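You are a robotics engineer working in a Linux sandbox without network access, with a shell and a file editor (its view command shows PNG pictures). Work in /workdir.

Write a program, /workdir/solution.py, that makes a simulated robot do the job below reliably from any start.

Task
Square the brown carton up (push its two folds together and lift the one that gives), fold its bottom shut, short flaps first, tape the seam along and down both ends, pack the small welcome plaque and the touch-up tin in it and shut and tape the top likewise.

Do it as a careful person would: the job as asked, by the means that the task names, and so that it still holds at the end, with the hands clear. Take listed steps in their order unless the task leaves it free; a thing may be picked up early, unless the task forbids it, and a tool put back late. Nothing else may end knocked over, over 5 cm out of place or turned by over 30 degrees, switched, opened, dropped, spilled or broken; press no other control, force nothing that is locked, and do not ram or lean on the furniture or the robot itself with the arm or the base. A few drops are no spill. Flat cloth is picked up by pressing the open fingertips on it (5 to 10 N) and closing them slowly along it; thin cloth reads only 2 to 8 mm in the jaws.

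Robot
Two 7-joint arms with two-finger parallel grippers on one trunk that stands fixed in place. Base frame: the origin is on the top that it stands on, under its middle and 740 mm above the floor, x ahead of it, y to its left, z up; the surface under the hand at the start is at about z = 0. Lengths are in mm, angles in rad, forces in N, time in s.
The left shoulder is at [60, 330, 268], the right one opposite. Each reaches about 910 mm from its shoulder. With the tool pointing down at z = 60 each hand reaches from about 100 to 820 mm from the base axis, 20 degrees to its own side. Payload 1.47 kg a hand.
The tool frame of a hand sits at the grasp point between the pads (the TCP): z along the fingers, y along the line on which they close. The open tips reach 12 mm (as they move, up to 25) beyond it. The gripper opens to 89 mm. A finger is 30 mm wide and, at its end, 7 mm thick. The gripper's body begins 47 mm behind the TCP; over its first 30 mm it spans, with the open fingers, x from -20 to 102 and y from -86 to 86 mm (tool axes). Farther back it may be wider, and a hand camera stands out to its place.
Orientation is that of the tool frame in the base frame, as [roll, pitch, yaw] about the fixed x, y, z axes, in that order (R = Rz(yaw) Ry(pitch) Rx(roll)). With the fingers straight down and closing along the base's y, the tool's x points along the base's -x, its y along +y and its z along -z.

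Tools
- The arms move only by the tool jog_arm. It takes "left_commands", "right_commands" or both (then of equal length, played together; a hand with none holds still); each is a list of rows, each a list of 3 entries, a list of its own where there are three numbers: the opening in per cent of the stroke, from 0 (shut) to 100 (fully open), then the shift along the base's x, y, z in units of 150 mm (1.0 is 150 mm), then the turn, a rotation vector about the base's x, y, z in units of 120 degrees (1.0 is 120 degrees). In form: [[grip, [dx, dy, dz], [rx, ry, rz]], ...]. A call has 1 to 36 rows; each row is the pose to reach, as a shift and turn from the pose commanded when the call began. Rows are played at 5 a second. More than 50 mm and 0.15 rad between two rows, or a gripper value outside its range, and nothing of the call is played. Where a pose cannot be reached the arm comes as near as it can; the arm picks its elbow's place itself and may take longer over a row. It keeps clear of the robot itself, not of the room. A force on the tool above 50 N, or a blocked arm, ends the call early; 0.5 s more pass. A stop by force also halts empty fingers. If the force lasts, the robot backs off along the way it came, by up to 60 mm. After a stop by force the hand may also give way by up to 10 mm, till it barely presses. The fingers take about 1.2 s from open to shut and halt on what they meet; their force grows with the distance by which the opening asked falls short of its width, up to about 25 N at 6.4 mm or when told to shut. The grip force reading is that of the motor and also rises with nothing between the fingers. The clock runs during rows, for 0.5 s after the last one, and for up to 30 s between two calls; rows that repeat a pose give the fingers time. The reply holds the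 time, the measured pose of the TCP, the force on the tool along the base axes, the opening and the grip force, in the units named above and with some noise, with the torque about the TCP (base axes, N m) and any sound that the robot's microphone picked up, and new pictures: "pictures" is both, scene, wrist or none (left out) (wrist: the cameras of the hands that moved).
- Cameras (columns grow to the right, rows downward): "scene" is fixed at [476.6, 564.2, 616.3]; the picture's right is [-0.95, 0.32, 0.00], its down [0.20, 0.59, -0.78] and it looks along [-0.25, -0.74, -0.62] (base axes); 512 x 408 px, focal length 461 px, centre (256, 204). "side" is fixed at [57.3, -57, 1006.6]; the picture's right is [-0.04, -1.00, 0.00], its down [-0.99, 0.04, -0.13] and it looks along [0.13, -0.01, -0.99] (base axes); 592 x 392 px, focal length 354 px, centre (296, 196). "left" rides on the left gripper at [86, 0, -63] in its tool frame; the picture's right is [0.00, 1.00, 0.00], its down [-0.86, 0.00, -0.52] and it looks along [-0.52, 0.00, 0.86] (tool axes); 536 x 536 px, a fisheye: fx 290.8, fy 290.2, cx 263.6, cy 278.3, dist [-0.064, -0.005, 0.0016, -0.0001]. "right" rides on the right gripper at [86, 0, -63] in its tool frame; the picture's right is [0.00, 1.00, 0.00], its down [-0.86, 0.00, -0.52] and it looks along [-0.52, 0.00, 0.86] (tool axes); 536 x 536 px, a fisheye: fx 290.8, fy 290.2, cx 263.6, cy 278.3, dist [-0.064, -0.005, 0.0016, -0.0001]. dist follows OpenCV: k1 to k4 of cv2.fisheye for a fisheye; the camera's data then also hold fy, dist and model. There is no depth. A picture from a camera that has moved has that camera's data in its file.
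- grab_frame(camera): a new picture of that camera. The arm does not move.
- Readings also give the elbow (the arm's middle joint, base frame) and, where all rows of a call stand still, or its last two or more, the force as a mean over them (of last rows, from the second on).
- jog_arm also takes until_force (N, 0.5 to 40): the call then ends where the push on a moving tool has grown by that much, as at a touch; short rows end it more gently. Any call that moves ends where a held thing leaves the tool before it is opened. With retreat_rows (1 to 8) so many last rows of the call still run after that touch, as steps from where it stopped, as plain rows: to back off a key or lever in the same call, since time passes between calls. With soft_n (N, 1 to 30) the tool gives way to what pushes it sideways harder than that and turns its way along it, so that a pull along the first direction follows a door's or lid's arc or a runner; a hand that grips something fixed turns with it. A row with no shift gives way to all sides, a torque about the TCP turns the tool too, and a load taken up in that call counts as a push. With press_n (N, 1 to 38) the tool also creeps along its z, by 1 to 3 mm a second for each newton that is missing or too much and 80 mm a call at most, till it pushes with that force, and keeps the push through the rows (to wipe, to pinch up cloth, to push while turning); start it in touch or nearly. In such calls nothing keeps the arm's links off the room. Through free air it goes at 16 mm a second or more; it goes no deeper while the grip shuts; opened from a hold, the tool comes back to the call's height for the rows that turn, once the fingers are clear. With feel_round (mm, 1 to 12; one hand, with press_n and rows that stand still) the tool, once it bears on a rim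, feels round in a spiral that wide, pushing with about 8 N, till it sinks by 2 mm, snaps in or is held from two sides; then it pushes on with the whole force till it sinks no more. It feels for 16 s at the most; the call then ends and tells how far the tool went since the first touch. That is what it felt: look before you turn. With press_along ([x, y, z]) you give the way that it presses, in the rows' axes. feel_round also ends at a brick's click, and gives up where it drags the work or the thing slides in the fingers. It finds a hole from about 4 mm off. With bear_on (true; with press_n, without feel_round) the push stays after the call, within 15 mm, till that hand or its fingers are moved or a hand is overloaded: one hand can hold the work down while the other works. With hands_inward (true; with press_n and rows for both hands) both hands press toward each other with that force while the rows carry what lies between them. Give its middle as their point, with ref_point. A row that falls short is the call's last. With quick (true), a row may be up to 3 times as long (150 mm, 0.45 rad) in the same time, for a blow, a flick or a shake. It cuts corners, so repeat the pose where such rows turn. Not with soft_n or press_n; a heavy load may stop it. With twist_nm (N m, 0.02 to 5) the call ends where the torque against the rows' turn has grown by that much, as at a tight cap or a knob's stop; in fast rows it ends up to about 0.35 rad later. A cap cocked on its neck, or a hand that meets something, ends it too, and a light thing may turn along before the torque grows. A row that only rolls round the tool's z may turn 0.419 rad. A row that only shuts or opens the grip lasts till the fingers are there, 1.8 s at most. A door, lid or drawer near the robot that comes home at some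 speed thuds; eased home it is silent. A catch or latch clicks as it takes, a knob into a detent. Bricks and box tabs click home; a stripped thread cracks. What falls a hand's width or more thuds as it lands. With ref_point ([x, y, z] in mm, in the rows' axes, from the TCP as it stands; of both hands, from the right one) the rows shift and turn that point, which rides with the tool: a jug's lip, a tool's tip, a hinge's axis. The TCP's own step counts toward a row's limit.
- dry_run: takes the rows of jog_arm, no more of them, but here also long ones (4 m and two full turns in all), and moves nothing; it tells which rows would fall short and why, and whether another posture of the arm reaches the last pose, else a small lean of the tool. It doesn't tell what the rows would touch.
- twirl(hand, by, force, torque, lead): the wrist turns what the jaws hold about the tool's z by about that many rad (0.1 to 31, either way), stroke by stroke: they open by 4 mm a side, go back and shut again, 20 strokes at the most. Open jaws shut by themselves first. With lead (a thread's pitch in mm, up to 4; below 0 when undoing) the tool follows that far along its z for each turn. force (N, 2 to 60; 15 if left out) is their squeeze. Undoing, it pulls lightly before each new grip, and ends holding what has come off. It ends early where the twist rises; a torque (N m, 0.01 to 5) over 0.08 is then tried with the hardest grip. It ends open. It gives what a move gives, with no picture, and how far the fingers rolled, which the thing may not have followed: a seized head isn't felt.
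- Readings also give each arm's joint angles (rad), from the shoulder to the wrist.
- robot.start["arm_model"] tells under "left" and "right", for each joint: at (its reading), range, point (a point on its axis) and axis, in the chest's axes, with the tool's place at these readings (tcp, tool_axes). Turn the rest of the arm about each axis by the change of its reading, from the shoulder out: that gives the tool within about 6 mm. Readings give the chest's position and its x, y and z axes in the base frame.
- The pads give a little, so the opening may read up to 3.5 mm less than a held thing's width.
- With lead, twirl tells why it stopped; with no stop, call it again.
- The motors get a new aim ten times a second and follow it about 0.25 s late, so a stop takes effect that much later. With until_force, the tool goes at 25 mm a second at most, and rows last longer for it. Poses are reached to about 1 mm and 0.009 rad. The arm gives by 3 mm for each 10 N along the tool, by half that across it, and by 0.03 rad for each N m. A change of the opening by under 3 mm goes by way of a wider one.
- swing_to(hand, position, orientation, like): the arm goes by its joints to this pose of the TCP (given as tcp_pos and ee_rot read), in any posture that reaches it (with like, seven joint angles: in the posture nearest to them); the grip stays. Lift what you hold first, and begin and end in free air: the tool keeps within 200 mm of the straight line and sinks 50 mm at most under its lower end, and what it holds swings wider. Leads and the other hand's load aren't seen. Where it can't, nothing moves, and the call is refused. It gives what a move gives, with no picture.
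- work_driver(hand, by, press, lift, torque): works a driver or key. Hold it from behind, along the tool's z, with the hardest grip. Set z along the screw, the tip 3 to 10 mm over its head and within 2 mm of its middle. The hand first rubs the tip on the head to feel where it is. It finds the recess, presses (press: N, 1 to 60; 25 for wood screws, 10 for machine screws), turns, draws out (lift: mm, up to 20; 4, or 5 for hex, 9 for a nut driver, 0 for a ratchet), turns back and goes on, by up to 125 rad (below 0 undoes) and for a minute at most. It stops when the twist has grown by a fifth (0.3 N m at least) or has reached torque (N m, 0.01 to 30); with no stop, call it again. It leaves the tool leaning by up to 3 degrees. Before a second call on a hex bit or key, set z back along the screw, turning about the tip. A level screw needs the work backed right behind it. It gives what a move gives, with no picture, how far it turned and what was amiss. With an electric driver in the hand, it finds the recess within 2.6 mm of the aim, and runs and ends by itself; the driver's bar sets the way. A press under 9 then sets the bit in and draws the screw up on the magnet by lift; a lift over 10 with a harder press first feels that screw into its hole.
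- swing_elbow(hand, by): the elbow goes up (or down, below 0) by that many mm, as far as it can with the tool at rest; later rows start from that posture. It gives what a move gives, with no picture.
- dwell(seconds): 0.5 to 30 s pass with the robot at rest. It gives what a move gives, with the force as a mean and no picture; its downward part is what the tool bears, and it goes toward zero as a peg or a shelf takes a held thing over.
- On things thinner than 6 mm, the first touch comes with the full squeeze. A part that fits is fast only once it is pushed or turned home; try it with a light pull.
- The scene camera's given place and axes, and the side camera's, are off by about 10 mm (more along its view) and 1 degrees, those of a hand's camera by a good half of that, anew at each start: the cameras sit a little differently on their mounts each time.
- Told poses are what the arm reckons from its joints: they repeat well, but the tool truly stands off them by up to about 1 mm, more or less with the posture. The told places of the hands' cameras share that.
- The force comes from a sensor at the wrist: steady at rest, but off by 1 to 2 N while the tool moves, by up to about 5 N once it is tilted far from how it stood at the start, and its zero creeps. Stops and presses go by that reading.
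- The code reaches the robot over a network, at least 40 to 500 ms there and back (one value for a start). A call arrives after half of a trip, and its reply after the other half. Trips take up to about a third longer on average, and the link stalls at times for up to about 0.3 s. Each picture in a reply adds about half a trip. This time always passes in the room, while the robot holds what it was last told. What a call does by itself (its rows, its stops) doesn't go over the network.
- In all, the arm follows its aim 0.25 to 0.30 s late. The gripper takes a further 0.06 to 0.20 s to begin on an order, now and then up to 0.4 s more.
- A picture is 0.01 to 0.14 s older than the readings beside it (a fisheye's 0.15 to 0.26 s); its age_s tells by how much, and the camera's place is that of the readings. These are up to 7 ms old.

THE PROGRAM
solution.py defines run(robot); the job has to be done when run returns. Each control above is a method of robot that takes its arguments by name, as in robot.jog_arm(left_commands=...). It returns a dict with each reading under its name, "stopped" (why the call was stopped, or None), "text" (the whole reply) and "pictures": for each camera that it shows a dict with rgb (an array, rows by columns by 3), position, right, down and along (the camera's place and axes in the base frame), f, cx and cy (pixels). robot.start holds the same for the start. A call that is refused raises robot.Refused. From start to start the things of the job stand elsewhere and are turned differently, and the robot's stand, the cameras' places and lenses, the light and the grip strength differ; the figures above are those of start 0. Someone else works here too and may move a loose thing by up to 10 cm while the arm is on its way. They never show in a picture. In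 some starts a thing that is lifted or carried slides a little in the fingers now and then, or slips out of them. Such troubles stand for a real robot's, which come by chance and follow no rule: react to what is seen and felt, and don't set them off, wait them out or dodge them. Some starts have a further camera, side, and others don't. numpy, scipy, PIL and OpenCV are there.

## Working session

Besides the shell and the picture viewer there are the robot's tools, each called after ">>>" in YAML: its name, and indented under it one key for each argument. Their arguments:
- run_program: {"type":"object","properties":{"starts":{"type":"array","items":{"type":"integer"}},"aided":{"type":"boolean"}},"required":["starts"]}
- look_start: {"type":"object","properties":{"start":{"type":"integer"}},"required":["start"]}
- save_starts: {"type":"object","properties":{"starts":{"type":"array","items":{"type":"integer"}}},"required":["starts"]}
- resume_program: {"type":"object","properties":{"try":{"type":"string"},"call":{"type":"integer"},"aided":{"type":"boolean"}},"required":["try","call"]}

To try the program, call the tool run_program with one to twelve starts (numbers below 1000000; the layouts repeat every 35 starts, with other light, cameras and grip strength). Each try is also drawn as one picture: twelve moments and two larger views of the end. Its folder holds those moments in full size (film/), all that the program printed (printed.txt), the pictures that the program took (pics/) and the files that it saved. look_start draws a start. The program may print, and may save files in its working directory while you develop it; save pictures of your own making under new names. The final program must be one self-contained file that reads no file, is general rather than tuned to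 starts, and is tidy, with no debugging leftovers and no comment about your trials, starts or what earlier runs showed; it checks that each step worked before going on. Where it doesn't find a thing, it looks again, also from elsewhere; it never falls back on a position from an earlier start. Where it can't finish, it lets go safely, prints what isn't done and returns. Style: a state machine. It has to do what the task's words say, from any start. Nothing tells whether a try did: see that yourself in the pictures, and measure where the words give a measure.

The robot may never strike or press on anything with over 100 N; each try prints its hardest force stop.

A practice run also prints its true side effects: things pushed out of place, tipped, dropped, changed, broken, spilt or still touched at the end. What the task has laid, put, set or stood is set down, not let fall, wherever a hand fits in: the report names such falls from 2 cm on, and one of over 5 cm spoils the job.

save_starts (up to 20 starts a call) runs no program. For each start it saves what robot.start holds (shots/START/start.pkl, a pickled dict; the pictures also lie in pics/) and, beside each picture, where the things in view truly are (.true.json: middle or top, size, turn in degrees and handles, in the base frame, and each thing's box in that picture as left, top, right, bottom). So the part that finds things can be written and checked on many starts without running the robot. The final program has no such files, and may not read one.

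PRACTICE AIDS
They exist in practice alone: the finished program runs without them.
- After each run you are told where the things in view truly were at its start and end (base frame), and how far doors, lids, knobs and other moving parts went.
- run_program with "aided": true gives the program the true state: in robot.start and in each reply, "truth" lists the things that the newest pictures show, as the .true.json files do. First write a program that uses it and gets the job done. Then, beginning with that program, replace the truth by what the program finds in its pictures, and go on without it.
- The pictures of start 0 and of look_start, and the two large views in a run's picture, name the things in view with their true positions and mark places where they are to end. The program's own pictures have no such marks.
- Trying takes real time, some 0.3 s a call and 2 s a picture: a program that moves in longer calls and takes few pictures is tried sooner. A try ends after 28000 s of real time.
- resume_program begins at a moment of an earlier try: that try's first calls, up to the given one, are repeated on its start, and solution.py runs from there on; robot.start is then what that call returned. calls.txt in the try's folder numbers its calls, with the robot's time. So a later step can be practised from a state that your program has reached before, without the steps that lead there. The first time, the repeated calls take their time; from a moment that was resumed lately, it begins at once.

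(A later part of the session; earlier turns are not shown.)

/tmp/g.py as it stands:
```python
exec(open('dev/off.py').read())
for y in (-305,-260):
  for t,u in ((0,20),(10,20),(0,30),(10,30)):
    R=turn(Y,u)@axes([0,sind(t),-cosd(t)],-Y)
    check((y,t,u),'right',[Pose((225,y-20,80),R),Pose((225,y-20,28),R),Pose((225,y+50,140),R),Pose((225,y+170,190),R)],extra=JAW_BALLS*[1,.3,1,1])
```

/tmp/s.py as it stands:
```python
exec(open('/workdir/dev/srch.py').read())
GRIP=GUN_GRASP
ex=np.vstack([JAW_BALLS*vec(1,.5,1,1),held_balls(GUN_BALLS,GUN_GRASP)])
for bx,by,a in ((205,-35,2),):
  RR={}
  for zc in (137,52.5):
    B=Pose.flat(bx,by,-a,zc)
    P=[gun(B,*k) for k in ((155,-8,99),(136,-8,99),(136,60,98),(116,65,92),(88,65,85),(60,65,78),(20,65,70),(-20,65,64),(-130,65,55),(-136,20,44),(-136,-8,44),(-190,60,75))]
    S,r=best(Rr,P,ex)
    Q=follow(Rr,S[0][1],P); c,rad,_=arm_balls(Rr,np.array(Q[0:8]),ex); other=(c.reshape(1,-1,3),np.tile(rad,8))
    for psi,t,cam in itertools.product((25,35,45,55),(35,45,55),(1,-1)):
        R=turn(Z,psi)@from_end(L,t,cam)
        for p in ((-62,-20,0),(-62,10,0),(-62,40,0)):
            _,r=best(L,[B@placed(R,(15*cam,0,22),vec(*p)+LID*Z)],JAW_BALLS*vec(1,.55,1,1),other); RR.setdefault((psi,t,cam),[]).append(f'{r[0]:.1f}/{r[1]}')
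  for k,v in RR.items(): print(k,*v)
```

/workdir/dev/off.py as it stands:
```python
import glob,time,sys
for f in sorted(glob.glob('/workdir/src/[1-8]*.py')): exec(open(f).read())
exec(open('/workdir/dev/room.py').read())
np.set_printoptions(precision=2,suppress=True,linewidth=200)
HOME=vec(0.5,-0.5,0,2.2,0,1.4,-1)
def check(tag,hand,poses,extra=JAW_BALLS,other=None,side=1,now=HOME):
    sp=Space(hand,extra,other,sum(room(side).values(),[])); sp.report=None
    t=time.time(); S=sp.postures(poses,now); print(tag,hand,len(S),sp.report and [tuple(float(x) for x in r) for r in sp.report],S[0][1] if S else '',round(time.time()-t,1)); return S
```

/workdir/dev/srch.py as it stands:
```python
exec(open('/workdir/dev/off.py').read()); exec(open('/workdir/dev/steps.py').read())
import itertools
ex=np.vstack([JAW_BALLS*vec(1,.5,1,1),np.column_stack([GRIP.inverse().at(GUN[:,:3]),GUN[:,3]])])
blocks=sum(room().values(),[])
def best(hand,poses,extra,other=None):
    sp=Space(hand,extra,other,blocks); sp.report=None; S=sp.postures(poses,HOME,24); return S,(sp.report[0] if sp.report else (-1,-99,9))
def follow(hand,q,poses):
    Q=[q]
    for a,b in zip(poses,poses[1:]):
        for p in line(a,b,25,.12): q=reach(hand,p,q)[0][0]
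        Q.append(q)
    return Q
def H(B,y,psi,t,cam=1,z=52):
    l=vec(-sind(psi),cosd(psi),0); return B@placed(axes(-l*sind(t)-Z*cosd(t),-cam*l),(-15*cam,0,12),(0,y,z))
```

```bash
cd /workdir && cat src/6*.py
```

```text
# ---------------------------------------------------------------- squaring the flat carton
# Written for a carton whose right fold gives; where the left one does, the hands swap roles.

def facing(flat):
    return 1 if cosd(flat.yaw) > 0 else -1


def squaring_place(flat):
    return Pose.flat(212, 22 * facing(flat), 90 - 90 * facing(flat))


def at_folds(flat, stop, lifter):
    """The poses of both hands, from those of the hand at the firm fold and the one that lifts."""
    if facing(flat) > 0:
        return {LEFT: flat @ stop, RIGHT: flat @ lifter}
    mirror = np.diag([-1, 1, 1])
    return {hand: flat @ Pose(mirror @ pose.p, mirror @ pose.R @ np.diag([1, -1, 1]))
            for hand, pose in ((RIGHT, stop), (LEFT, lifter))}


def paths(pairs):
    return {hand: [pair[hand] for pair in pairs] for hand in HANDS}


def drag_flat(rig, flat, goal, check):
    """Slides the flat carton under the fingertips of both hands."""
    def hands(pose, lift=0):
        return at_folds(pose, placed(turn(Y, 10) @ from_end(LEFT, 15), (15, 0, 24.2), (35, 100, 2 + lift)),
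                        placed(turn(Y, 15) @ from_end(RIGHT, 15), (15, 0, 24.2), (40, -65, 7 + lift)))

    rig.set_grips(0, 0)
    rig.travel_both(paths([hands(flat, 80), hands(flat), hands(goal)]), [CARTON])
    check()
    need(rig.move_both(hands(flat, 18)) and rig.move_both(hands(flat), step=5)
         and rig.play(paths([hands(pose) for pose in line(flat, goal, 8, 0.04)])), "the flat carton is stuck")
    rig.move_both(hands(goal, 80))


def square_up(rig, flat, bias, check):
    """Pushes the folds together, lifts the one that gives and bends the creases past square.
    The lifting finger meets its fold `bias` higher than usual."""
    edge = vec(13, 44.4, 12)

    def stop(lean, height, y=120):
        pose = placed(turn(Y, 10) @ from_end(LEFT, lean), (-15, 0, 24.2), (26, y, 0))
        return pose.shifted((height - pose.at(SHUT_TIPS)[:, 2].min()) * Z)

    def lifter(y, z):
        return placed(turn(X, 20) @ turn(Y, 14) @ axes(-Z, X), edge, (30, y, z))

    def rising(angle):
        diagonal = vec(0, -240 - 170 * cosd(angle), 170 * sind(angle))
        diagonal -= unit(diagonal) * np.interp(angle, (2, 2.5, 12, 20, 30, 45, 90), (0, 15, 14, 8, 4, 1, -3))
        _, y, z = turn(X, -np.interp(angle, (2, 12, 70, 104), (0, 2, 2, -0.5))) @ diagonal
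        return at_folds(flat, stop(4 + 0.52 * max(0, angle - 40), stop_level), lifter(121 + y, lifter_level + z))

    def leaning(angle, lift=0):
        return lifter(-122 - 170 * cosd(angle), 170 * sind(angle) + np.interp(angle, (100, 140), (5, 8)) + lift)

    def squeeze():
        return (rig.force(LEFT) - rig.force(RIGHT))[1] / 2

    away = stop(37, 60, 290)
    course = [at_folds(flat, stop(4, 80, 134), lifter(-306, 80)), at_folds(flat, stop(4, 8, 134), lifter(-306, 12)),
              at_folds(flat, stop(4, 1), lifter(-240, 125)), at_folds(flat, stop(37, 1), leaning(100)),
              at_folds(flat, away, leaning(140))]
    stop_hand, lifting_hand = course[0]
    rig.set_grips(*[100 * (hand == lifting_hand) for hand in HANDS])
    rig.travel_both(paths(course), [CARTON])
    check()
    rig.move_both(course[1], step=20)
    rig.move_both(at_folds(flat, stop(4, -2.5, 134), lifter(-306, 0)), step=3)
    stop_level = rig.pose(stop_hand).at(SHUT_TIPS)[:, 2].min() + 0.7
    lifter_level = rig.pose(lifting_hand).at(edge)[2] + 2.1 + bias
    need(stop_level < 3.5, "a finger came down on the carton")
    rig.move_both(at_folds(flat, stop(4, stop_level, 134), lifter(-306, lifter_level + 6)))
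    slack = squeeze()
    rig.move_both(rising(2), step=4)
    for angles, least in (((2.1, 2.2, 2.3, 2.4, 2.5, 3, 3.5, 4, 5, 6), 4), (range(8, 21, 2), 2)):
        need(rig.play(paths([rising(angle) for angle in angles])) and squeeze() - slack > least,
             "a fold has slipped off its finger")
    need(rig.play(paths([rising(angle) for angle in range(23, 105, 3)])), "the carton does not open")
    rig.move_both(at_folds(flat, stop(37, 1, 124), leaning(107, -2)), step=3)
    rig.move_both(at_folds(flat, stop(37, 3, 135), leaning(107, -2)))
    rig.move_both(at_folds(flat, away, leaning(107, -2)))
    bends = [leaning(angle) for angle in range(107, 138, 3)]
    bends += [leaning(angle, np.interp(angle, (90, 125), (3, 0))) for angle in range(137, 84, -4)]
    rig.play(paths([at_folds(flat, away, pose) for pose in bends]))
    rig.move_both(at_folds(flat, away, bends[-1].shifted((0, -30, 60))))


# ---------------------------------------------------------------- turning the carton over
# A hold is (x, y, z, yaw, roll, lean, gap): the point between the hands and the carton's heading,
# how the hands are rolled about its length and lean on its ends, and their distance from those.

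BENCH = 245                     # how far ahead both hands can roll freely
ON_FLAPS = 137                  # height of the carton's middle while it stands on open flaps
SQUEEZE = -3


def holding(hand, hold):
    x, y, z, yaw, roll, lean, gap = hold
    R = turn(Y, roll) @ axes((0, -SIDE[hand] * cosd(lean), -sind(lean)), Z)
    return Pose.flat(x, y, yaw, z) @ placed(R, (0, 0, 23.2), SIDE[hand] * (124 + gap + 15 * abs(sind(lean))) * Y)


def carry(rig, holds, step):
    way = []
    for start, end in zip(holds, holds[1:]):
        count = max(len(line(holding(hand, start), holding(hand, end), step, 0.1)) for hand in HANDS)
        way += list(np.linspace(start, end, count + 1)[1:])
    return rig.play({hand: [holding(hand, hold) for hold in way] for hand in HANDS})


def roll_carton(rig, places):
    """Takes the carton between the fingertips, carries it through these holds and lets go."""
    holds = [(*places[0], 42)] + [(*place, SQUEEZE) for place in places] + [(*places[-1], 25)]
    rig.set_grips(50, 50)
    rig.travel_both({hand: [holding(hand, hold) for hold in holds] for hand in HANDS}, [CARTON])
    before = rig.force(LEFT) - rig.force(RIGHT)
    held = carry(rig, holds[:2], 5) and (rig.force(LEFT) - rig.force(RIGHT) - before)[1] > 7
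    if not held:
        carry(rig, holds[1::-1], 5)
    need(held, "the hands do not feel the carton between them")
    need(carry(rig, holds[1:-2], 20) and carry(rig, holds[-3:-1], 8), "the carton was stopped on its way")
    carry(rig, holds[-2:], 5)


def stand_carton(rig, tube, side):
    """From lying on its side to standing bottom up; side 1: the bottom is the near end."""
    first, last = 270 - 45 * side, 270 + 45 * side
    roll_carton(rig, [(*tube.p, tube.yaw, first, -15), (BENCH - 13, 0, 175, 0, first, -15),
                      (BENCH - 10, 0, 180, 0, 270, -15), (BENCH, 0, 170, 0, last, -15),
                      (BENCH, 0, ON_FLAPS, 0, last, -15)])


def flip_carton(rig, box):
    """From bottom up to upright."""
    roll_carton(rig, [(*box.p[:2], 120, box.yaw, 235, -15), (BENCH, 0, 200, 0, 235, -15),
                      (BENCH + 10, 0, 220, 0, 190, -7.5), (BENCH + 10, 0, 220, 0, 145, 0),
                      (BENCH + 10, 0, 220, 0, 100, 7.5), (BENCH, 0, 200, 0, 55, 15),
                      (BENCH, 0, 100, 0, 55, 15), (BENCH, 0, 69, 0, 55, 15)])


# ---------------------------------------------------------------- folding the flaps
# The carton's frame: origin in its middle, y along the seam, z up.

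LID = 52.5                      # height of the shut flaps over the middle
SHUT_TIPS = np.array([(x, y, 24.2) for x in (-15, 15) for y in (-6, 6)])


def carton_block(box, top=137):
    return [Block((-89, -124, -140), (89, 124, top), box)]


def from_end(hand, lean, camera=1):
    """Fingers down and leaning in from the hand's own end; camera 1: outward, -1: inward."""
    return axes((0, -SIDE[hand] * sind(lean), -cosd(lean)), camera * SIDE[hand] * Y)


def flap_axes(outward, angle):
    """Along a flap folded by this angle, and its outer normal."""
    return Z * cosd(angle) - outward * sind(angle), outward * cosd(angle) + Z * sind(angle)


def on_flap(R, hinge, outward, angle, radius):
    """The shut fingertips touching the outside of a flap."""
    along, normal = flap_axes(outward, angle)
    tip = SHUT_TIPS.mean(0)
    stand_off = 2 - ((SHUT_TIPS - tip) @ R.T @ normal).min()
    return placed(R, tip, hinge + radius * along + stand_off * normal)


def slide_carton(rig, box, goal, top=137):
    """Takes the standing carton between the open hands, which squares it, and sets it at the goal."""
    def hands(pose, gap, lift=0):
        return {hand: pose @ placed(from_end(hand, 33), (-15, 0, 12), (0, SIDE[hand] * (124 + gap), 25 + lift))
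                for hand in HANDS}

    rig.set_grips(100, 100)
    rig.blocks[CARTON] = carton_block(box, top)
    course = [hands(box, 35, 70), hands(box, 25), hands(box, 0), hands(goal, 0), hands(goal, 35, 70)]
    rig.travel_both({hand: [poses[hand] for poses in course] for hand in HANDS}, [CARTON])
    need(rig.move_both(hands(box, 25)) and rig.move_both(hands(box, -2.5), step=5),
         "the hands were stopped beside the carton")
    way = [hands(pose, -2.5, 2) for pose in line(box, goal, 7, 0.04)] + [hands(goal, -2.5)]
    arrived = rig.play({hand: [poses[hand] for poses in way] for hand in HANDS})
    need(arrived, "the carton was stopped on its way")
    rig.blocks[CARTON] = carton_block(goal, top)
    rig.move_both(hands(goal, 25), step=8)
    rig.move_both(hands(goal, 35, 70))


def fold_short_flaps(rig, box, deepest):
    """Folds both short flaps in at once, far past level, since they spring back."""
    def pushing(hand, angle):
        R = from_end(hand, np.interp(angle, (100, 160), (15, 0)))
        return box @ on_flap(R, vec(0, 122 * SIDE[hand], 46.5), SIDE[hand] * Y, angle, 58)

    def fold(angles, **options):
        return rig.play({hand: [pushing(hand, angle) for angle in angles] for hand in HANDS}, **options)

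    rig.set_grips(0, 0)
    rig.blocks[CARTON] = carton_block(box)
    rig.travel_both({hand: [pushing(hand, -25).shifted(50 * Z)] + [pushing(hand, angle) for angle in (-25, 60, deepest)]
                     for hand in HANDS}, [CARTON])
    folded = fold(range(-25, 106, 5)) and fold(range(110, deepest + 1, 4), until_force=10)
    fold(range(110, 49, -10))
    rig.move_both({hand: pushing(hand, 50).shifted(80 * Z) for hand in HANDS})
    need(folded, "a short flap met something")


def fold_long_flaps(rig, box):
    """The left hand turns the far flap in while the right one keeps the short flaps down.
    Still holding the carton by that flap, it lets the right one crease both flaps."""
    def pinching(angle, y=103):
        along, _ = flap_axes(X, angle)
        return box @ Pose(vec(87, y, 50.5) + 64 * along, axes(-Y * cosd(20) - along * sind(20), along))

    def keeping(height):
        return box @ placed(axes(-Z, -X), (0, 0, 12), (-38, 0, height))

    def pushing(side, angle):
        R = axes((0, sind(22), -cosd(22)), -Y)
        radius = np.interp(angle, (20, 70), (66, 56))
        return box @ on_flap(R, vec(87 * side, 10, 50.5), side * X, angle, radius)

    rig.set_grips(45, 100)
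    rig.blocks[CARTON] = carton_block(box)
    rig.travel(LEFT, [pinching(0, 175), pinching(0), pinching(62), pinching(62, 175)],
               ignore=[CARTON], alone=True)
    over_near, over_far = pushing(-1, -15).shifted(50 * Z), pushing(1, 45).shifted(40 * Z)
    rig.travel(RIGHT, [keeping(175), keeping(44), keeping(175)], ignore=[CARTON], alone=True)
    need(rig.move(LEFT, pinching(0), step=15), "the hand was stopped at the long flap")
    rig.set_grip(LEFT, 0)
    need(rig.move(RIGHT, keeping(95)) and rig.move(RIGHT, keeping(43), step=8),
         "the short flaps cannot be held down")
    need(rig.move(LEFT, *[pinching(angle) for angle in range(2, 63, 3)], until_force=18), "a long flap jams")
    rig.move(RIGHT, keeping(175))
    rig.set_grip(RIGHT, 0)
    rig.travel(RIGHT, [over_near, pushing(-1, -15), pushing(-1, 90), over_far, pushing(1, 90)], ignore=[CARTON])
    rig.move(RIGHT, pushing(-1, -15))
    need(rig.move(RIGHT, *[pushing(-1, angle) for angle in range(-10, 61, 5)], until_force=18), "a long flap jams")
    rig.move(RIGHT, *[pushing(-1, angle) for angle in (68, 76, 84, 89, 93, 93, 80, 65, 50, 35)], over_far)
    rig.move(RIGHT, pushing(1, 45), pushing(1, 55), pushing(1, 61))
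    rig.set_grip(LEFT, 16)
    rig.move(LEFT, pinching(62, 175), step=12)
    rig.move(RIGHT, *[pushing(1, angle) for angle in (68, 76, 84, 89, 93, 93, 80, 65, 50, 35)], over_far)
    rig.blocks[CARTON] = carton_block(box, 118)


# ---------------------------------------------------------------- taping

ROLLER = vec(235, -32, 29)      # in the gun's frame
ROLLER_RADIUS = 12.5
GUN_GRASP = Pose((36, 0, 31), axes((sind(48), 0, -cosd(48)), (1, 0, 1)))
LEG = 52                        # how far the tape goes down each end


class Taper:
    """Runs the gun in the right hand over a carton that the left hand holds.

    A spot is (y, z, facing, pitch, push): where the roller touches, which way the card faces there
    (0: the left end, 90: up, 180: the right end), how steeply the gun stands and how hard it
    presses. A push below zero is a gap of so many mm."""

    def __init__(self, rig, box, grasp):
        self.rig, self.box, self.grasp = rig, box, grasp
        self.felt = np.zeros(3)         # where the faces are felt, against where they were thought
        self.spot = self.zero = None

    @staticmethod
    def normal(spot):
        return Y * cosd(spot[2]) + Z * sind(spot[2])

    def pose(self, spot):
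        """What the hand must aim at, given how wrist and pads yield under the push."""
        (y, z, _, pitch, push), normal = spot, self.normal(spot)
        centre = vec(0, y, z) + self.felt + (ROLLER_RADIUS + max(0, -push)) * normal
        tool = placed(axes(X, Y * cosd(pitch) - Z * sind(pitch)), ROLLER, centre) @ self.grasp
        force = max(0, push) * normal
        sag = Rotation.from_rotvec(-0.05 * np.cross(centre - tool.p, force) / 1000).as_matrix()
        return self.box @ Pose(tool.p - 0.2 * force, sag @ tool.R)

    def settle(self):
        """Corrects the place of the face until the roller presses as it should."""
        normal, push = self.normal(self.spot), self.spot[4]
        outward = self.box.R @ normal
        lever = norm(np.cross(self.pose(self.spot).R @ self.grasp.inverse().at(ROLLER), outward))
        give = 0.25 + 0.05 * lever ** 2 / 1000
        for _ in range(9):
            excess = (self.rig.force(RIGHT) - self.zero) @ outward - push
            if -0.17 < excess / push < 0.33:
                return
            self.felt += np.clip(excess * give, -5, 5) * normal
            need(abs(self.felt @ normal) < 20, "the roller does not meet the carton")
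            self.rig.move(RIGHT, self.pose(self.spot), step=2)
        raise Trouble("the carton gives way under the roller")

    def set_down(self, spot):
        self.spot, self.zero = spot, self.rig.force(RIGHT)
        self.felt += 4 * self.normal(spot)
        self.rig.move(RIGHT, self.pose(spot), step=4)
        self.settle()

    def roll(self, *spots):
        way = []
        for start, end in zip((self.spot,) + spots, spots):
            count = int(norm(np.subtract(end, start) * (1, 1, 0.4, 2, 1.5)) / 6) + 2
            way += list(np.linspace(start, end, count)[1:])
        need(self.rig.play({RIGHT: [self.pose(spot) for spot in way]}), "the gun was stopped")
        self.spot = spots[-1]

    def hold(self, pose, force):
        self.rig.travel(LEFT, [pose.shifted(90 * Z), pose], ignore=[CARTON])
        zero = self.rig.force(LEFT)
        self.rig.move(LEFT, pose.shifted(55 * Z))
        self.rig.move(LEFT, pose.shifted(-2 * Z), step=6)
        need(self.rig.bear(LEFT, -Z, force, zero) and abs(self.rig.pose(LEFT).p[2] - pose.p[2]) < 5,
             "the flaps do not lie level under the hand")

    def tack(self):
        """Holds both long flaps down and joins them with a short length of tape."""
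        rig, first, last = self.rig, (-15, LID, 90, 52, 9), (-70, LID, 90, 52, 9)
        approach = [self.pose(first[:4] + (-85,)), self.pose(first[:4] + (-14,))]
        retreat = [self.pose(last[:4] + (-20,)), self.pose((-130, LID, 90, 60, -95))]
        rig.set_grip(LEFT, 100)
        self.hold(self.box @ placed(from_end(LEFT, 40, -1), (-15, 0, 12), (0, 88, LID)), 18)
        rig.travel(RIGHT, approach + retreat, ignore=[CARTON])
        rig.move(RIGHT, approach[1], step=20)
        rig.sounds.clear()
        self.set_down(first)
        self.roll(last)
        self.settle()
        rig.move(RIGHT, *retreat, step=15)
        rig.shift(LEFT, 90 * Z, step=10)
        need("rip" in rig.sounds, "no tape came off the gun")

    def strip(self):
        """One length of tape up the left end, along the seam and down the right end."""
        rig, foot = self.rig, LID - LEG
        approach = [(-40, LID, 90, 64, -50), (60, LID, 90, 75, -30), (150, LID, 90, 80, -20),
                    (124, 25, 0, 99, -22), (124, foot, 0, 99, -14)]
        stretches = [
            [(124, 47, 0, 99, 6.5), (124, 47, 42, 97, 6), (119, LID, 42, 96, 6), (119, LID, 90, 93, 6),
             (104, LID, 90, 89, 8)],
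            [(50, LID, 90, 76, 10)],
            [(-30, LID, 90, 62, 10)],
            [(-100, LID, 90, 52, 9)],
            [(-117, LID, 90, 50, 7), (-121, LID, 100, 49, -4), (-124, 50, 150, 45, -5), (-124, 42, 180, 42, -5),
             (-124, 42, 180, 42, 6.5)],
            [(-124, 15, 180, 42, 6.5)]]
        retreat = [(-124, foot, 180, 54, -25), (-124, foot, 180, 56, -60), (-124, LID + 30, 180, 70, -75)]
        rig.blocks[CARTON] = carton_block(self.box, 60)
        rig.set_grip(LEFT, 0)
        self.hold(self.box @ placed(turn(Z, 44) @ from_end(LEFT, 47), (15, 0, 24.2), (-66, 35, LID)), 28)
        course = approach + [spots[-1] for spots in stretches] + retreat
        rig.travel(RIGHT, [self.pose(spot) for spot in course], ignore=[CARTON])
        rig.move(RIGHT, *map(self.pose, approach[1:]), step=15)
        self.set_down((124, foot, 0, 99, 6.5))
        self.roll((124, 15, 0, 99, 6.5))
        self.settle()
        rig.sounds.clear()
        for spots in stretches:
            self.roll(*spots)
            self.settle()
        whole = "rip" in rig.sounds and "snap" not in rig.sounds
        self.roll((-124, foot, 180, 42, 6.5), (-124, foot, 180, 54, 4))       # tipped, the blade cuts
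        rig.move(RIGHT, *map(self.pose, retreat), step=15)
        rig.shift(LEFT, 90 * Z, step=10)
        need(whole, "the tape parted early")


# ---------------------------------------------------------------- packing

FLOOR = -44.5                   # height of the carton's floor over its middle


def set_inside(rig, hand, name, box, grasp, x):
    """Sets the held thing on the floor of the open carton; tells whether it got there."""
    def target(side):
        return box @ Pose((x, -8 * side, FLOOR + grasp.p[2]), axes(-Z, side * Y))

    side = (1, -1)[rig.travel(hand, *[[target(side).shifted(215 * Z), target(side)] for side in (1, -1)],
                              ignore=[CARTON])]
    need(holds(rig, hand, name), f"the {name} has slipped out of the hand")
    inside = lower(rig, hand, target(side), 205) < 15
    if inside:
        let_go(rig, hand, name, 9)
    rig.move(hand, target(side).shifted(215 * Z), step=20)
    return inside


def push_plaque_aside(rig, hand, box):
    """Slides the plaque to the near wall, which frees the middle of the floor."""
    def finger(side, x, lean, height):
        return box @ placed(turn(Y, lean) @ axes(-Z, side * Y), (0, 0, 24.2), (x, -8 * side, FLOOR + height))

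    def course(side):
        return [finger(side, 47, -16, 215), finger(side, 47, -16, 7), finger(side, -17, 5, 7),
                finger(side, -10, 5, 12), finger(side, -8, 5, 215)]

    rig.set_grip(hand, 0)
    poses = course((1, -1)[rig.travel(hand, course(1), course(-1), ignore=[CARTON])])
    down = rig.move(hand, poses[1], until_force=5)
    rig.move(hand, *(poses[2:4] if down else poses[:1]), step=6)
    rig.move(hand, poses[4], step=20)
    need(down, "the finger does not get down beside the plaque")
```

```bash
cd /workdir && cat dev/dbg.py dev/full.py dev/s.py dev/g.py dev/w.py dev/mj.py dev/mock.py dev/sub.py; ls runs | tail -8; ls runs/048_start8 | head -30
```

```text
# ---- development only
import time as _time, pickle, warnings; warnings.simplefilter('ignore')
np.set_printoptions(precision=2,suppress=True,linewidth=200)
_LOG=open('log.txt','w')
def log(*a):
    print(*a,file=_LOG,flush=True)
def thing(r,name):
    for t in r.get('truth',[]):
        if t['name']==name: return t
def ang(r):
    o={}
    for t in r.get('truth',[]):
        if 'now' in t: o[''.join(w[0] for w in t['name'].split()[2:]).replace('bf','B').replace('tf','T')]=t['now']
    w=[o.pop(k) if k!='bw' else 180-o.pop(k) for k in ('lw','rw','bw') if k in o]
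    try:
        K,_=true_K(r); e=Rotation.from_matrix(K.R).as_euler('YXZ'.lower(),degrees=True); ks=f" K{[round(v) for v in K.p]} p{e[0]:.0f} r{e[1]:.0f} y{e[2]:.0f}"
    except Exception: ks=''
    return (f'W={w[0]:.0f} ' if w else '')+' '.join(f'{k}={v:.0f}' for k,v in sorted(o.items(),key=lambda kv:kv[0][1:]+kv[0]) if abs(v)>2.5)+ks
class Spy:
    def __init__(s,robot): s._r=robot; s.start=robot.start; s.Refused=robot.Refused; s.n=0; s.last=robot.start
    def __getattr__(s,name):
        def f(**kw):
            s.n+=1
            try: r=getattr(s._r,name)(**kw)
            except s.Refused as e:
                log(s.n,name,'REFUSED',e,'##',kw.get('hand'),kw.get('like')); s.n-=1; raise
            s.last=r
            if 'clock' not in r or 'left_tcp_pos' not in r: log(s.n,name,kw.get('camera',''),'' if name=='grab_frame' else r['text'][:200]); return r
            hs=[h for h in HANDS if h+'_commands' in kw or kw.get('hand')==h or norm(vec(*r[h+'_force']))>7] or HANDS
            ex=[l for l in r['text'].split('\n') if not l.startswith(('left_','right_','chest','clock','stops so','truth')) and 'joints allow' not in l and 'picture' not in l]
            ex=' !! '+' | '.join(ex).replace('out of reach, approached as far as the arm can','OOR').replace(' (1 is at the shoulder)','').replace('the force on the tool changed by as much as was asked; the commanded pose now lies on the row\'s line, as far along as the tool got','touch') if ex else ''
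            log(s.n,name[:5],r['clock'],*[f"{h[0].upper()}{[round(v) for v in r[h+'_tcp_pos']]} F{[round(v,1) for v in r.get(h+'_mean force',r[h+'_force'])]} w{r[h+'_gripper_width']:.0f}".replace(', ',',') for h in hs],ang(r).replace(', ',','),ex,'##',*[r[h+'_joint angles'] for h in hs],*[r[h+'_wrist_torque'] for h in hs])
            return r
        return f
def flat_carton(rig):
    c=thing(rig.reply,'brown carton')
    if c: return Pose.flat(*c['centre'][:2],c['yaw']+90)
    c=thing(rig.reply,'brown carton inside'); return Pose.flat(*c['top'][:2],c['yaw']+90)@Pose((45,0,0))
def dump(rig):
    for t in rig.reply.get('truth',[]):
        if 'carton' in t['name'] and 'leaflet' not in t['name']: log('   ##',{k:v for k,v in t.items() if k not in('box','moves','shut_open')})
def true_K(r):
    """carton frame (x bottom->top, y to left wall, z front->back) at the middle of the tube, and wall angle"""
    th=90
    for n,f in (('left wall',lambda a:a),('right wall',lambda a:a),('back wall',lambda a:180-a)):
        t=thing(r,'brown carton '+n)
        if t: th=f(t['now'])
    e=vec(0,-cosd(th),sind(th)); n=vec(0,sind(th),cosd(th))
    W={'front':(-85*e-2*Z,-Y,50.5),'back':(85*e+2*Z,Y,50.5),'left':(120*Y+2*n,-e,46.5),'right':(-120*Y-2*n,e,46.5)}
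    P=[];D=[]
    for k,(c,ax,h) in W.items():
        t=thing(r,'brown carton'+('' if k=='front' else f' {k} wall'))
        if t:
            P.append((c,t['centre']))
            if 'axis' in t: D.append((-X,t['axis']))
        for end,s in (('top',1),('bottom',-1)):
            t=thing(r,f'brown carton {k} {end} flap')
            if t: P.append((c+s*h*X,t['pivot'])); D.append((s*ax,t['axis']))
    a,b=np.array([p[0] for p in P]),np.array([p[1] for p in P])
    A=np.vstack([a-a.mean(0)]+[60*np.array(d[0]) for d in D]); Bv=np.vstack([b-b.mean(0)]+[60*np.array(d[1]) for d in D])
    R=Rotation.align_vectors(Bv,A)[0].as_matrix()
    return Pose(b.mean(0)-R@a.mean(0),R),th
def true_box(r):
    K,th=true_K(r); y=K.R[:,1]*np.sign(K.R[1,1])
    return Pose.flat(K.p[0],K.p[1],np.degrees(np.arctan2(-y[0],y[1])),K.p[2])
def true_thing(rig,name):
    for cam in (None,'side','scene','left','right'):
        if cam: rig.robot.grab_frame(camera=cam); rig.rest()
        t=thing(rig.reply,name)
        if t: return Pose.flat(*(t['handles'][0] if 'handles' in t else t['centre'])[:2],t['yaw'],t['centre'][2])
def draw(v,figs):
    im=np.clip(np.exp(v.light)-6,0,255); im=(255*(im/255)**.7).astype(np.uint8).copy()
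    for f in figs:
        W,n=f.outline(v); px=v.pixels(W@f.corners(f.values)); o,ok=find_edges(v,f.colour,px,n,4)
        for p,g in zip(px,ok&(abs(o)<2)): cv2.circle(im,tuple(np.round(p).astype(int).tolist()),1,(0,255,0) if g else (255,0,255),-1)
    return im
TRUE={PLAQUE:'small welcome plaque',TIN:'touch-up tin',GUN:'red tape gun'}
def seen(rig,name,f,views):
    r={'truth':list({t['name']:t for v in views for t in getattr(v,'truth',None) or []}.values())}; e=''
    try:
        if name=='box': T=true_box(r)
        elif name==CARTON: K,_=true_K(r); T=Pose.flat(*K.at((0,85,0))[:2],K.yaw)
        else: t=thing(r,TRUE[name]); T=Pose.flat(*(t['handles'][0] if 'handles' in t else t['centre'])[:2],t['yaw'])
        e=f'err {(f.pose.p-T.p)[:2].round(1)} {0 if name==TIN else wrap(f.pose.yaw-T.yaw,180):.1f}' if f else f'true {T.p}'
    except Exception: pass
    log('SEE',name,*((f.values.round(0),f'match {f.match:.2f}/{f.seen}') if f else ['NONE']),len(views),e)
    cv2.imwrite(f'see_{rig.robot.n:03d}_{name[:4]}.jpg',np.hstack([draw(v,[f] if f else []) for v in views[-2:]])[...,::-1])
_picture=Rig.picture
def picture(s,camera):
    v=_picture(s,camera); v.truth=s.robot.last.get('truth'); p=dict(s.robot.last['pictures'][camera]); p['rgb']=cv2.imencode('.png',np.asarray(p['rgb'],np.uint8))[1]
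    pickle.dump((camera,p,v.mount.copy(),v.balls,v.truth,{h:(s.pose(h).p,s.pose(h).R) for h in HANDS}),open(f'view_{s.robot.n:03d}.pkl','wb')); return v
Rig.picture=picture
def run(robot):
    import traceback
    try: Job(Spy(robot)).run()
    except Exception: print(traceback.format_exc()[-900:]); log(traceback.format_exc())
import sys,glob,re,os,time
# s.py [run] [pattern]: state-level summary
a=sys.argv[1:]; pre=a[0] if a and a[0]!='-' else sorted(glob.glob('/workdir/runs/*'))[-1].split('/')[-1][:3]
pat=a[1] if len(a)>1 else 'TROUBLE|Trace|Error|share'
print(time.strftime('%H:%M'))
for run in sorted(glob.glob(f'/workdir/runs/{pre}*')):
    print('==',run.split('/')[-1]); n=0; st=''
    for l in open(run+'/log.txt'):
        l=re.sub(r' *##.*','',l.rstrip()); m=re.match(r'(\d+) ',l)
        if m: n=m[1]
        if l.startswith('STATE'): st=l[6:]
        elif re.search(pat,l): print(' ',n,st,re.sub(r'np.float64|\. ?(?=[ \]])','',re.sub(' +',' ',l))[:230])
import sys,glob,re
# g.py run:first-last ...  raw-ish log lines (with joints if -j)
for a in [a for a in sys.argv[1:] if a[0]!='-']:
    r,ns=a.split(':'); run=sorted(glob.glob(f'/workdir/runs/{r}') or glob.glob(f'/workdir/runs/*start{r}'))[-1]; print('==',run[14:])
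    R=[(int(x.split('-')[0]),int(x.split('-')[-1])) for x in ns.split(',')]; n=0; prev=None
    for l in open(run+'/log.txt'):
        m=re.match(r'(\d+) ',l)
        if m: n=int(m[1])
        if any(lo<=n<=hi for lo,hi in R):
            l=l.rstrip(); l=re.sub(r' *##.*','',l) if '-j' not in sys.argv else l
            l=re.sub(r' F\[([^\]]*)\]',lambda m:m[0] if max(abs(float(v)) for v in m[1].split(','))>2 else '',l)
            k=re.search(r'W=.*? y-?\d+',l)
            if k:
                if k[0]==prev or '-k' in sys.argv: l=l.replace(k[0],'')
                prev=k[0]
            print(re.sub(' +',' ',l).replace('jog_a ','').replace('grab_frame','pic').replace(', ',',')[:300])
import sys,glob; sys.path.insert(0,'/workdir/dev')
from mont import *; import pickle,cv2,numpy as np
# w.py cols scale run:n,n,n ...   (overlay if there is one, else the raw view)
ims=[];lab=[]
for a in sys.argv[3:]:
    r,ns=a.split(':'); run=sorted(glob.glob(f'/workdir/runs/{r}') or glob.glob(f'/workdir/runs/*start{r}'))[-1]
    for n in ns.split(','):
        f=glob.glob(f'{run}/see_{int(n.rstrip("r")):03d}*')
        if f and n[-1]!='r':
            im=Image.open(f[0]); new=[im.crop((x,0,x+536,536)) for x in range(0,im.width,536)]
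        else: new=[Image.fromarray((255*(cv2.imdecode(pickle.load(open(f'{run}/view_{int(n.rstrip("r")):03d}.pkl','rb'))[1]['rgb'],1)/255)**.75).astype(np.uint8))]
        ims+=new; lab+=[f'{r}:{n}']*len(new)
mont(ims,'/tmp/a.png',int(sys.argv[1]),float(sys.argv[2]),lab)
exec(open('/workdir/dev/mock.py').read())
import pickle
def seen(*a): pass
def need(c,m): pass
def holds(*a): return True
def tape_share(*a): return 1
def log(*a):
    global STATE
    if a[0]=='STATE': STATE=a[1]
Taper.settle=lambda s:setattr(s,'felt',np.zeros(3))
Rig.bear=lambda *a,**k:True
Rig.picture=lambda s,c:None
TR=pickle.load(open('/workdir/dev/truth.pkl','rb'))
def layout(s):
    T=TR[s]; o={}
    c=T.get('brown carton'); i=T.get('brown carton inside')
    o[CARTON]=Pose.flat(*c['centre'][:2],c['yaw']+90) if c else Pose.flat(*i['top'][:2],i['yaw']+90)@Pose((45,0,0))
    turned=cosd(o[CARTON].yaw)<0
    for n,k,d in ((PLAQUE,'small welcome plaque',(280,180,60)),(TIN,'touch-up tin',(110,170,0)),(GUN,'red tape gun',(240,560,180) if turned else (60,-570,0))):
        t=T.get(k); o[n]=Pose.flat(*(t['handles'][0] if 'handles' in t else t['centre'])[:2],t['yaw']) if t else Pose.flat(*d)
    return o
class MJ(Job):
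    def __init__(s,n,noise=0):
        st=pickle.load(open(f'/workdir/shots/{n%35}/start.pkl','rb')); s.rng=np.random.default_rng(n); s.noise=noise
        m=Mock(st['left_joint angles'],st['right_joint angles']); Job.__init__(s,m); m.rig=s.rig; s.true=layout(n%35); s.ATTEMPTS=1; s.rig.random=s.rng
    def jit(s): return Pose.flat(*s.rng.uniform(-1,1,3)*(1,1,.3)*s.noise)
    def spot(s,name,views):
        P=(s.lying.get(name) or s.true[name])@(s.jit() if name==CARTON else Pose()); s.note(name,P); return Figure(BROWN,flat_parts,P)
    def still_there(s,*a): return True
    def locate_carton(s,figure_at):
        for views in s.looks(): break
        f=figure_at(s.box@s.jit())
        if len(f.values)==4: f.values[1]-=25*s.side; f.values[3]=90-18*s.side
        s.box=f.pose.shifted(s.box.p[2]*Z); s.rig.blocks[CARTON]=[Block(*bounds(f.build(*f.values[3:])),f.pose)]; return f.values[3:],views
def search(*a): return []
def fit(*a,**k): pass
if os.path.exists('/workdir/dev/mj2.py') if (os:=__import__('os')) else 0: exec(open('/workdir/dev/mj2.py').read())
if __name__=='__main__':
    LOUD='-v' in sys.argv
    if '-w' not in sys.argv:
        _print=print
        def print(*a,**k):
            if a[0]!='  ' and not str(a[0]).startswith(('Not done','The carton is')): _print(*a,**k)
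    for n in [int(a) for a in sys.argv[2:] if a[0]!='-']:
        t=time.time(); j=MJ(n,float(sys.argv[1])); j.run(); print('start',n,'ended in',STATE,j.end,'calls',j.rig.robot.n,'cpu %.0f'%(time.time()-t),flush=True)
exec(open('/workdir/dev/off.py').read())
def log(*a): print(*a)
class Mock:
    """kinematic stand-in for the robot: reports reach, joint room and arm-arm / room clearance"""
    class Refused(Exception): pass
    def __init__(s,qL=(0.222,0.339,0.459,1.562,-0.154,1.281,-2.44),qR=(1.23,-0.92,-0.674,2.244,-0.522,1.679,-2.424),quiet=True):
        s.q={'left':vec(*qL),'right':vec(*qR)}; s.w={h:88.8 for h in HANDS}; s.t=0; s.n=0; s.rig=None; s.quiet=quiet; s.start=s.reply()
    def reply(s):
        r={'stopped':None,'text':'','clock':s.t,'pictures':{}}
        for h in HANDS:
            P=tool_pose(h,s.q[h]); r.update({h+'_tcp_pos':P.p,h+'_ee_rot':Rotation.from_matrix(P.R).as_euler('xyz'),h+'_joint angles':s.q[h],h+'_gripper_width':s.w[h],h+'_force':(0,0,0)})
        return r
    def jog_arm(s,**kw):
        s.n+=1; hs=[h for h in HANDS if h+'_commands' in kw]; P0={h:tool_pose(h,s.q[h]) for h in hs}; worst={h:[9,999,999,True] for h in hs}
        for k in range(len(kw[hs[0]+'_commands'])):
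            s.t+=.2
            for h in hs:
                g,d,r=kw[h+'_commands'][k]; s.w[h]=g*.888
                q,ok=reach(h,Pose(P0[h].p+150*vec(*d),Rotation.from_rotvec(np.radians(120)*vec(*r)).as_matrix()@P0[h].R),s.q[h],12); s.q[h]=q[0]; worst[h][3]&=ok[0]
            for h in hs:
                w=worst[h]; w[0]=min(w[0],joint_room(s.q[h])); sp=s.rig.space(h,['carton','box','low',PLAQUE,TIN,GUN],True); w[1]=min(w[1],sp.clearance(s.q[h])[0])
                c,r,_=arm_balls(h,s.q[h],s.rig.tool_balls(h)); w[2]=min(w[2],ball_gaps(c,r,*s.rig.space(h).other)[0])
        s.t+=1
        for h,w in worst.items():
            if not s.quiet or w[0]<.15 or w[1]<10 or w[2]<15 or not w[3]:
                import traceback; fr=[f for f in traceback.extract_stack() if f.name not in('play','move','move_both','shift','jog_arm','set_grip','<module>')]
                print('  ',s.n,'/'.join(f'{f.name}:{f.lineno}' for f in fr[-2:]),h,tool_pose(h,s.q[h]).p.round(),'room %.2f clear %.0f arms %.0f'%tuple(w[:3]),'' if w[3] else 'UNREACHED')
        return s.reply()
    def swing_to(s,hand,like,**kw): s.n+=1; s.t+=2.5; s.q[hand]=vec(*like); return s.reply()
    def dwell(s,seconds): s.t+=seconds; return s.reply()
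def mock_rig(**kw):
    m=Mock(**kw); rig=Rig(m); m.rig=rig; rig.blocks=room(); rig.picture=lambda c:None; return rig
_post=Space.postures
def _p(s,poses,now,seeds=40):
    s.report=None; r=_post(s,poses,now,seeds)
    if not r and LOUD:
        print("   no posture",s.hand,s.report and [tuple(map(float,r)) for r in s.report])
        for k,p in enumerate(poses):
            s.report=None; _post(s,[p],now); a=s.report; o=s.other; s.other=None; s.report=None; _post(s,[p],now); print('     ',k,p.p.round(),a and tuple(map(float,a[0][:2])),'alone',s.report and tuple(map(float,s.report[0][:2]))); s.other=o
    return r
Space.postures=_p; LOUD=True
def sub(f,a,b,n=1):
    import glob
    f=glob.glob(f'/workdir/src/{f}*')[0] if f[0].isdigit() else f
    s=open(f).read(); assert a in s,(f,a); open(f,'w').write(s.replace(a,b) if n==0 else s.replace(a,b,n))
047_start1
047_start26
047_start30
047_start8
048_start1
048_start26
048_start30
048_start8
calls.txt
film
film.png
log.txt
pics
printed.txt
see_017_cart.jpg
see_017_plaq.jpg
see_017_tape.jpg
see_017_tin.jpg
see_021_plaq.jpg
see_039_tin.jpg
see_057_cart.jpg
see_081_cart.jpg
see_124_box.jpg
see_140_box.jpg
see_152_box.jpg
see_179_box.jpg
see_202_box.jpg
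see_210_tape.jpg
see_241_box.jpg
see_292_box.jpg
see_295_box.jpg
see_314_box.jpg
see_333_box.jpg
see_338_plaq.jpg
see_367_box.jpg
see_371_tin.jpg
see_386_box.jpg
see_417_box.jpg
```

```bash
cd /workdir && python3 dev/s.py 048 && python3 dev/g.py 30:352-372 8:390-403 1:36-45 26:20-28
```

```text
19:19
== 048_start1
  42 clear_bench TROUBLE the tin is not in the hand
  75 centre_carton TROUBLE the right arm was stopped on its way
  258 tape tack share 1.0
  294 inspect_tape TROUBLE the left arm was stopped on its way
  303 inspect_tape tape shares [(1.0), (1.0), (1.0)]
  395 fold_short TROUBLE the right arm was stopped on its way
  415 fold_long TROUBLE the right arm was stopped on its way
  422 fold_long TROUBLE the left arm finds no way to [304 192 167]
  425 fold_long TROUBLE the left arm finds no way to [304 192 167]
  428 fold_long TROUBLE the left arm finds no way to [304 192 167]
== 048_start26
  26 clear_bench TROUBLE the plaque is not in the hand
  126 centre_carton TROUBLE the flat carton does not follow the hands
  314 tack TROUBLE the right arm was stopped on its way
  356 tack TROUBLE the tape gun is not to be seen
  390 tack TROUBLE the tape gun is not to be seen
  424 tack TROUBLE the tape gun is not to be seen
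== 048_start30
  222 tape tack share 1.0
  260 inspect_tape tape shares [(1.0), (1.0), (1.0)]
  364 fold_short TROUBLE a short flap met something
  392 fold_short TROUBLE a short flap met something
  423 fold_short TROUBLE a short flap met something
  454 fold_short TROUBLE a short flap met something
== 048_start8
  118 stand_bottom_up TROUBLE the right arm was stopped on its way
  241 tape tack share 1.0
  292 inspect_tape tape shares [(1.0), (1.0), (1.0)]
  399 fold_short TROUBLE a short flap met something
  433 fold_short TROUBLE a short flap met something
  462 fold_short TROUBLE a short flap met something
  490 fold_short TROUBLE a short flap met something
== 048_start30
352 swing 690.8 R[241,158,780] w0 W=90 bB=90 fB=90 lB=90 rB=90 K[245,0,53] p-90 r-0 y0
353 swing 692.2 R[141,28,1040] w0 
354 swing 694.4 R[171,-310,1166] w0 
355 swing 697.1 R[338,-319,1010] w0 
356 swing 699.7 R[217,-346,788] w0 
357 swing 702.3 R[455,-194,612] w0 
358 swing 704.7 R[220,-80,262] w0 
359 swing 706.1 R[246,-169,288] w0 
360 swing 707.2 R[245,-169,217] w0 
361 713.4 L[244,68,118] F[-0.9,1.3,5.4] w0 R[245,-70,118] F[1.0,-0.3,4.8] w0 W=90 bB=90 fB=90 lB=90 rB=90 lT=103 rT=102 K[246,-1,53] p-90 r0 y0
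362 714.6 L[244,67,114] F[0.2,0.5,4.1] w0 R[245,-69,114] F[-0.5,0.1,3.3] w0 W=90 bB=90 fB=90 lB=90 rB=90 lT=108 rT=107 K[246,-1,53] p-90 r0 y0 !! stopped in row 3 (left hand): the arm was blocked (arm near the other arm); the commanded pose is now the measured one
363 716.6 L[245,89,165] w0 R[246,-91,165] w0 W=90 bB=90 fB=90 lB=90 rB=90 lT=57 rT=57 K[246,-1,53] p-90 r0 y0
364 717.9 L[244,89,245] w0 R[246,-91,246] w0 
TROUBLE a short flap met something
365 719.4 L[244,96,284] w0 
366 720.2 L[244,95,289] w0 
367 721.6 R[245,-97,284] w0 
368 722.5 R[245,-98,289] w0 
STATE fold_short
369 swing 724.0 L[418,111,332] w0 
370 swing 726.5 L[642,177,424] w0 
371 swing 729.5 L[259,150,400] w0 
372 swing 732.3 R[392,130,253] w0 
== 048_start8
390 swing 841.5 L[247,170,218] w0 W=90 bB=90 fB=90 lB=90 rB=90 K[247,1,53] p-90 r0 y-1
391 swing 844.3 R[341,-483,239] w0 
392 swing 847.3 R[358,-643,163] F[-0.6,1.4,-3.4] w0 
393 swing 850.2 R[351,-446,296] F[0.9,1.3,-5.3] w0 
394 swing 852.0 R[328,-298,186] w0 
395 swing 853.7 R[244,-167,218] w0 
396 860.2 L[247,70,118] F[-0.5,1.3,4.4] w0 R[245,-68,118] F[-1.7,-1.5,5.2] w0 W=90 bB=90 fB=90 lB=90 rB=90 lT=103 rT=103 K[247,2,53] p-90 r-0 y-1
397 861.6 L[247,70,113] F[-1.0,-0.2,3.7] w0 R[245,-67,113] F[-1.9,0.5,3.8] w0 W=90 bB=90 fB=90 lB=90 rB=90 lT=110 rT=109 K[247,2,52] p-90 r-0 y-1 !! stopped in row 4 (left hand): the arm was blocked (arm near the other arm); the commanded pose is now the measured one
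398 863.8 L[246,91,165] w0 R[243,-89,164] w0 W=90 bB=90 fB=90 lB=90 rB=90 lT=58 rT=58 K[247,2,52] p-90 r0 y-1
399 865.3 L[246,92,245] w0 R[244,-89,245] w0 
TROUBLE a short flap met something
400 867.0 L[246,98,284] w0 
401 868.2 L[246,98,288] w0 
402 869.8 R[244,-96,285] w0 
403 870.8 R[243,-96,288] w0 
STATE fold_short
== 048_start1
36 swing 80.7 L[502,343,116] w76 W=2 K[132,-143,7] p-0 r-0 y-4
37 swing 83.9 L[117,175,148] w76 W=2 K[132,-142,7] p-0 r0 y-4
38 dwell 85.1 L[117,174,148] w76 R[330,-200,330] w89 
39 pic left
SEE tin [109. 174. -0.] match 1.00/24 1 err [-0.7 -0.5] 0.0
40 86.7 L[117,174,103] w76 
41 89.3 L[118,175,67] w76 !! stopped in row 2 (left hand): touch
42 91.4 L[117,174,166] w76 
TROUBLE the tin is not in the hand
43 93.1 L[125,174,205] w76 
44 97.2 L[125,174,290] w76 
STATE clear_bench
45 98.2 L[125,174,290] w76 
== 048_start26
20 dwell 44.8 L[326,330,130] w77 R[330,-200,330] w89 W=2 K[137,-117,7] p-0 r0 y-17
21 pic left
SEE plaque [323. 338. 109.] match 0.94/127 1 err [ 0.4 -1.3] 0.3
22 46.7 L[326,330,84] w77 
23 49.7 L[326,331,30] w77 
24 52.1 L[326,331,30] w52 
25 54.5 L[326,331,128] w0 !! stopped in row 7 (left hand): the held thing left the tool; the commanded pose is now the measured one
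26 55.5 L[326,331,129] w0 
TROUBLE the plaque is not in the hand
27 57.2 L[329,322,168] w0 W=2 K[137,-117,7] p0 r0 y-17
28 62.8 L[328,322,290] w0 
STATE clear_bench
```

```bash
cd /workdir && head -c 1500 runs/048_start8/calls.txt; echo; cat runs/048_start8/printed.txt | head -40; grep -h REFUSED runs/04[5-8]*/log.txt | sed 's/##.*//' | sed 's/^[0-9]* //' | sed 's/[0-9]\+/N/g' | sort | uniq -c | sort -rn | head
```

```text
1 0.9 s jog_arm
2 5.4 s swing_to
3 8.7 s swing_to
4 14.4 s swing_to
5 15.7 s dwell
6 15.9 s grab_frame
7 16.4 s grab_frame
8 19.1 s swing_to
9 21.6 s swing_to
10 22.9 s dwell
11 23.2 s grab_frame
12 23.7 s grab_frame
13 28.1 s swing_to
14 32.0 s swing_to
15 33.3 s dwell
16 33.6 s grab_frame
17 34.0 s grab_frame
18 44.1 s jog_arm
19 46.7 s swing_to
20 48.0 s dwell
21 48.3 s grab_frame
22 49.9 s jog_arm
23 53.0 s jog_arm
24 55.1 s jog_arm
25 57.3 s jog_arm
26 59.3 s swing_to
27 61.1 s swing_to
28 62.6 s swing_to
29 64.1 s jog_arm
30 67.7 s jog_arm
31 69.4 s jog_arm
32 71.2 s jog_arm
33 72.8 s jog_arm
34 76.3 s swing_to
35 78.5 s swing_to
36 80.2 s swing_to
37 82.0 s swing_to
38 83.3 s dwell
39 83.6 s grab_frame
40 85.3 s jog_arm
41 88.3 s jog_arm
42 90.7 s jog_arm
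43 93.0 s jog_arm
44 96.2 s swing_to
45 97.6 s jog_arm
46 101.2 s jog_arm
47 102.6 s jog_arm
48 104.4 s jog_arm
49 106.5 s swing_to
50 108.3 s swing_to
51 110.7 s swing_to
52 112.3 s swing_to
53 114.0 s swing_to
54 119.6 s swing_to
55 120.8 s dwell
56 121.2 s grab_frame
57 121.6 s grab_frame
58 124.0 s jog_arm
59 127.5 s swing_to
60 130.3 s swing_to
61 132.2 s swing_to
62 134.1 s swing_to
63 135.5 s swing_to
64 137.2 s swing_to
65 138.5 s swing_to
66 139.8 s dwell
67 140.1 s grab_frame
68 140.5 s grab_frame
69 142.0 s jog_arm
70 143.6 s jog_arm
71 148.3 s jog_arm
72 149.7 s jog_arm
73 151.5 s swing_to
74 153.2 s swing_to
75 154.7 s swing_to
76 157.5 s swing_to
77 160.3 s swing_to
78 162.2 s swing_to
79 163.6 s dwell
8
stand_bottom_up (bottom): the right arm was stopped on its way
fold_short (top): a short flap met something
fold_short (top): a short flap met something
fold_short (top): a short flap met something
fold_short (top): a short flap met something
Not done: fold the top shut, tape the top
     19 swing_to REFUSED it found no way there; nothing moved 
```

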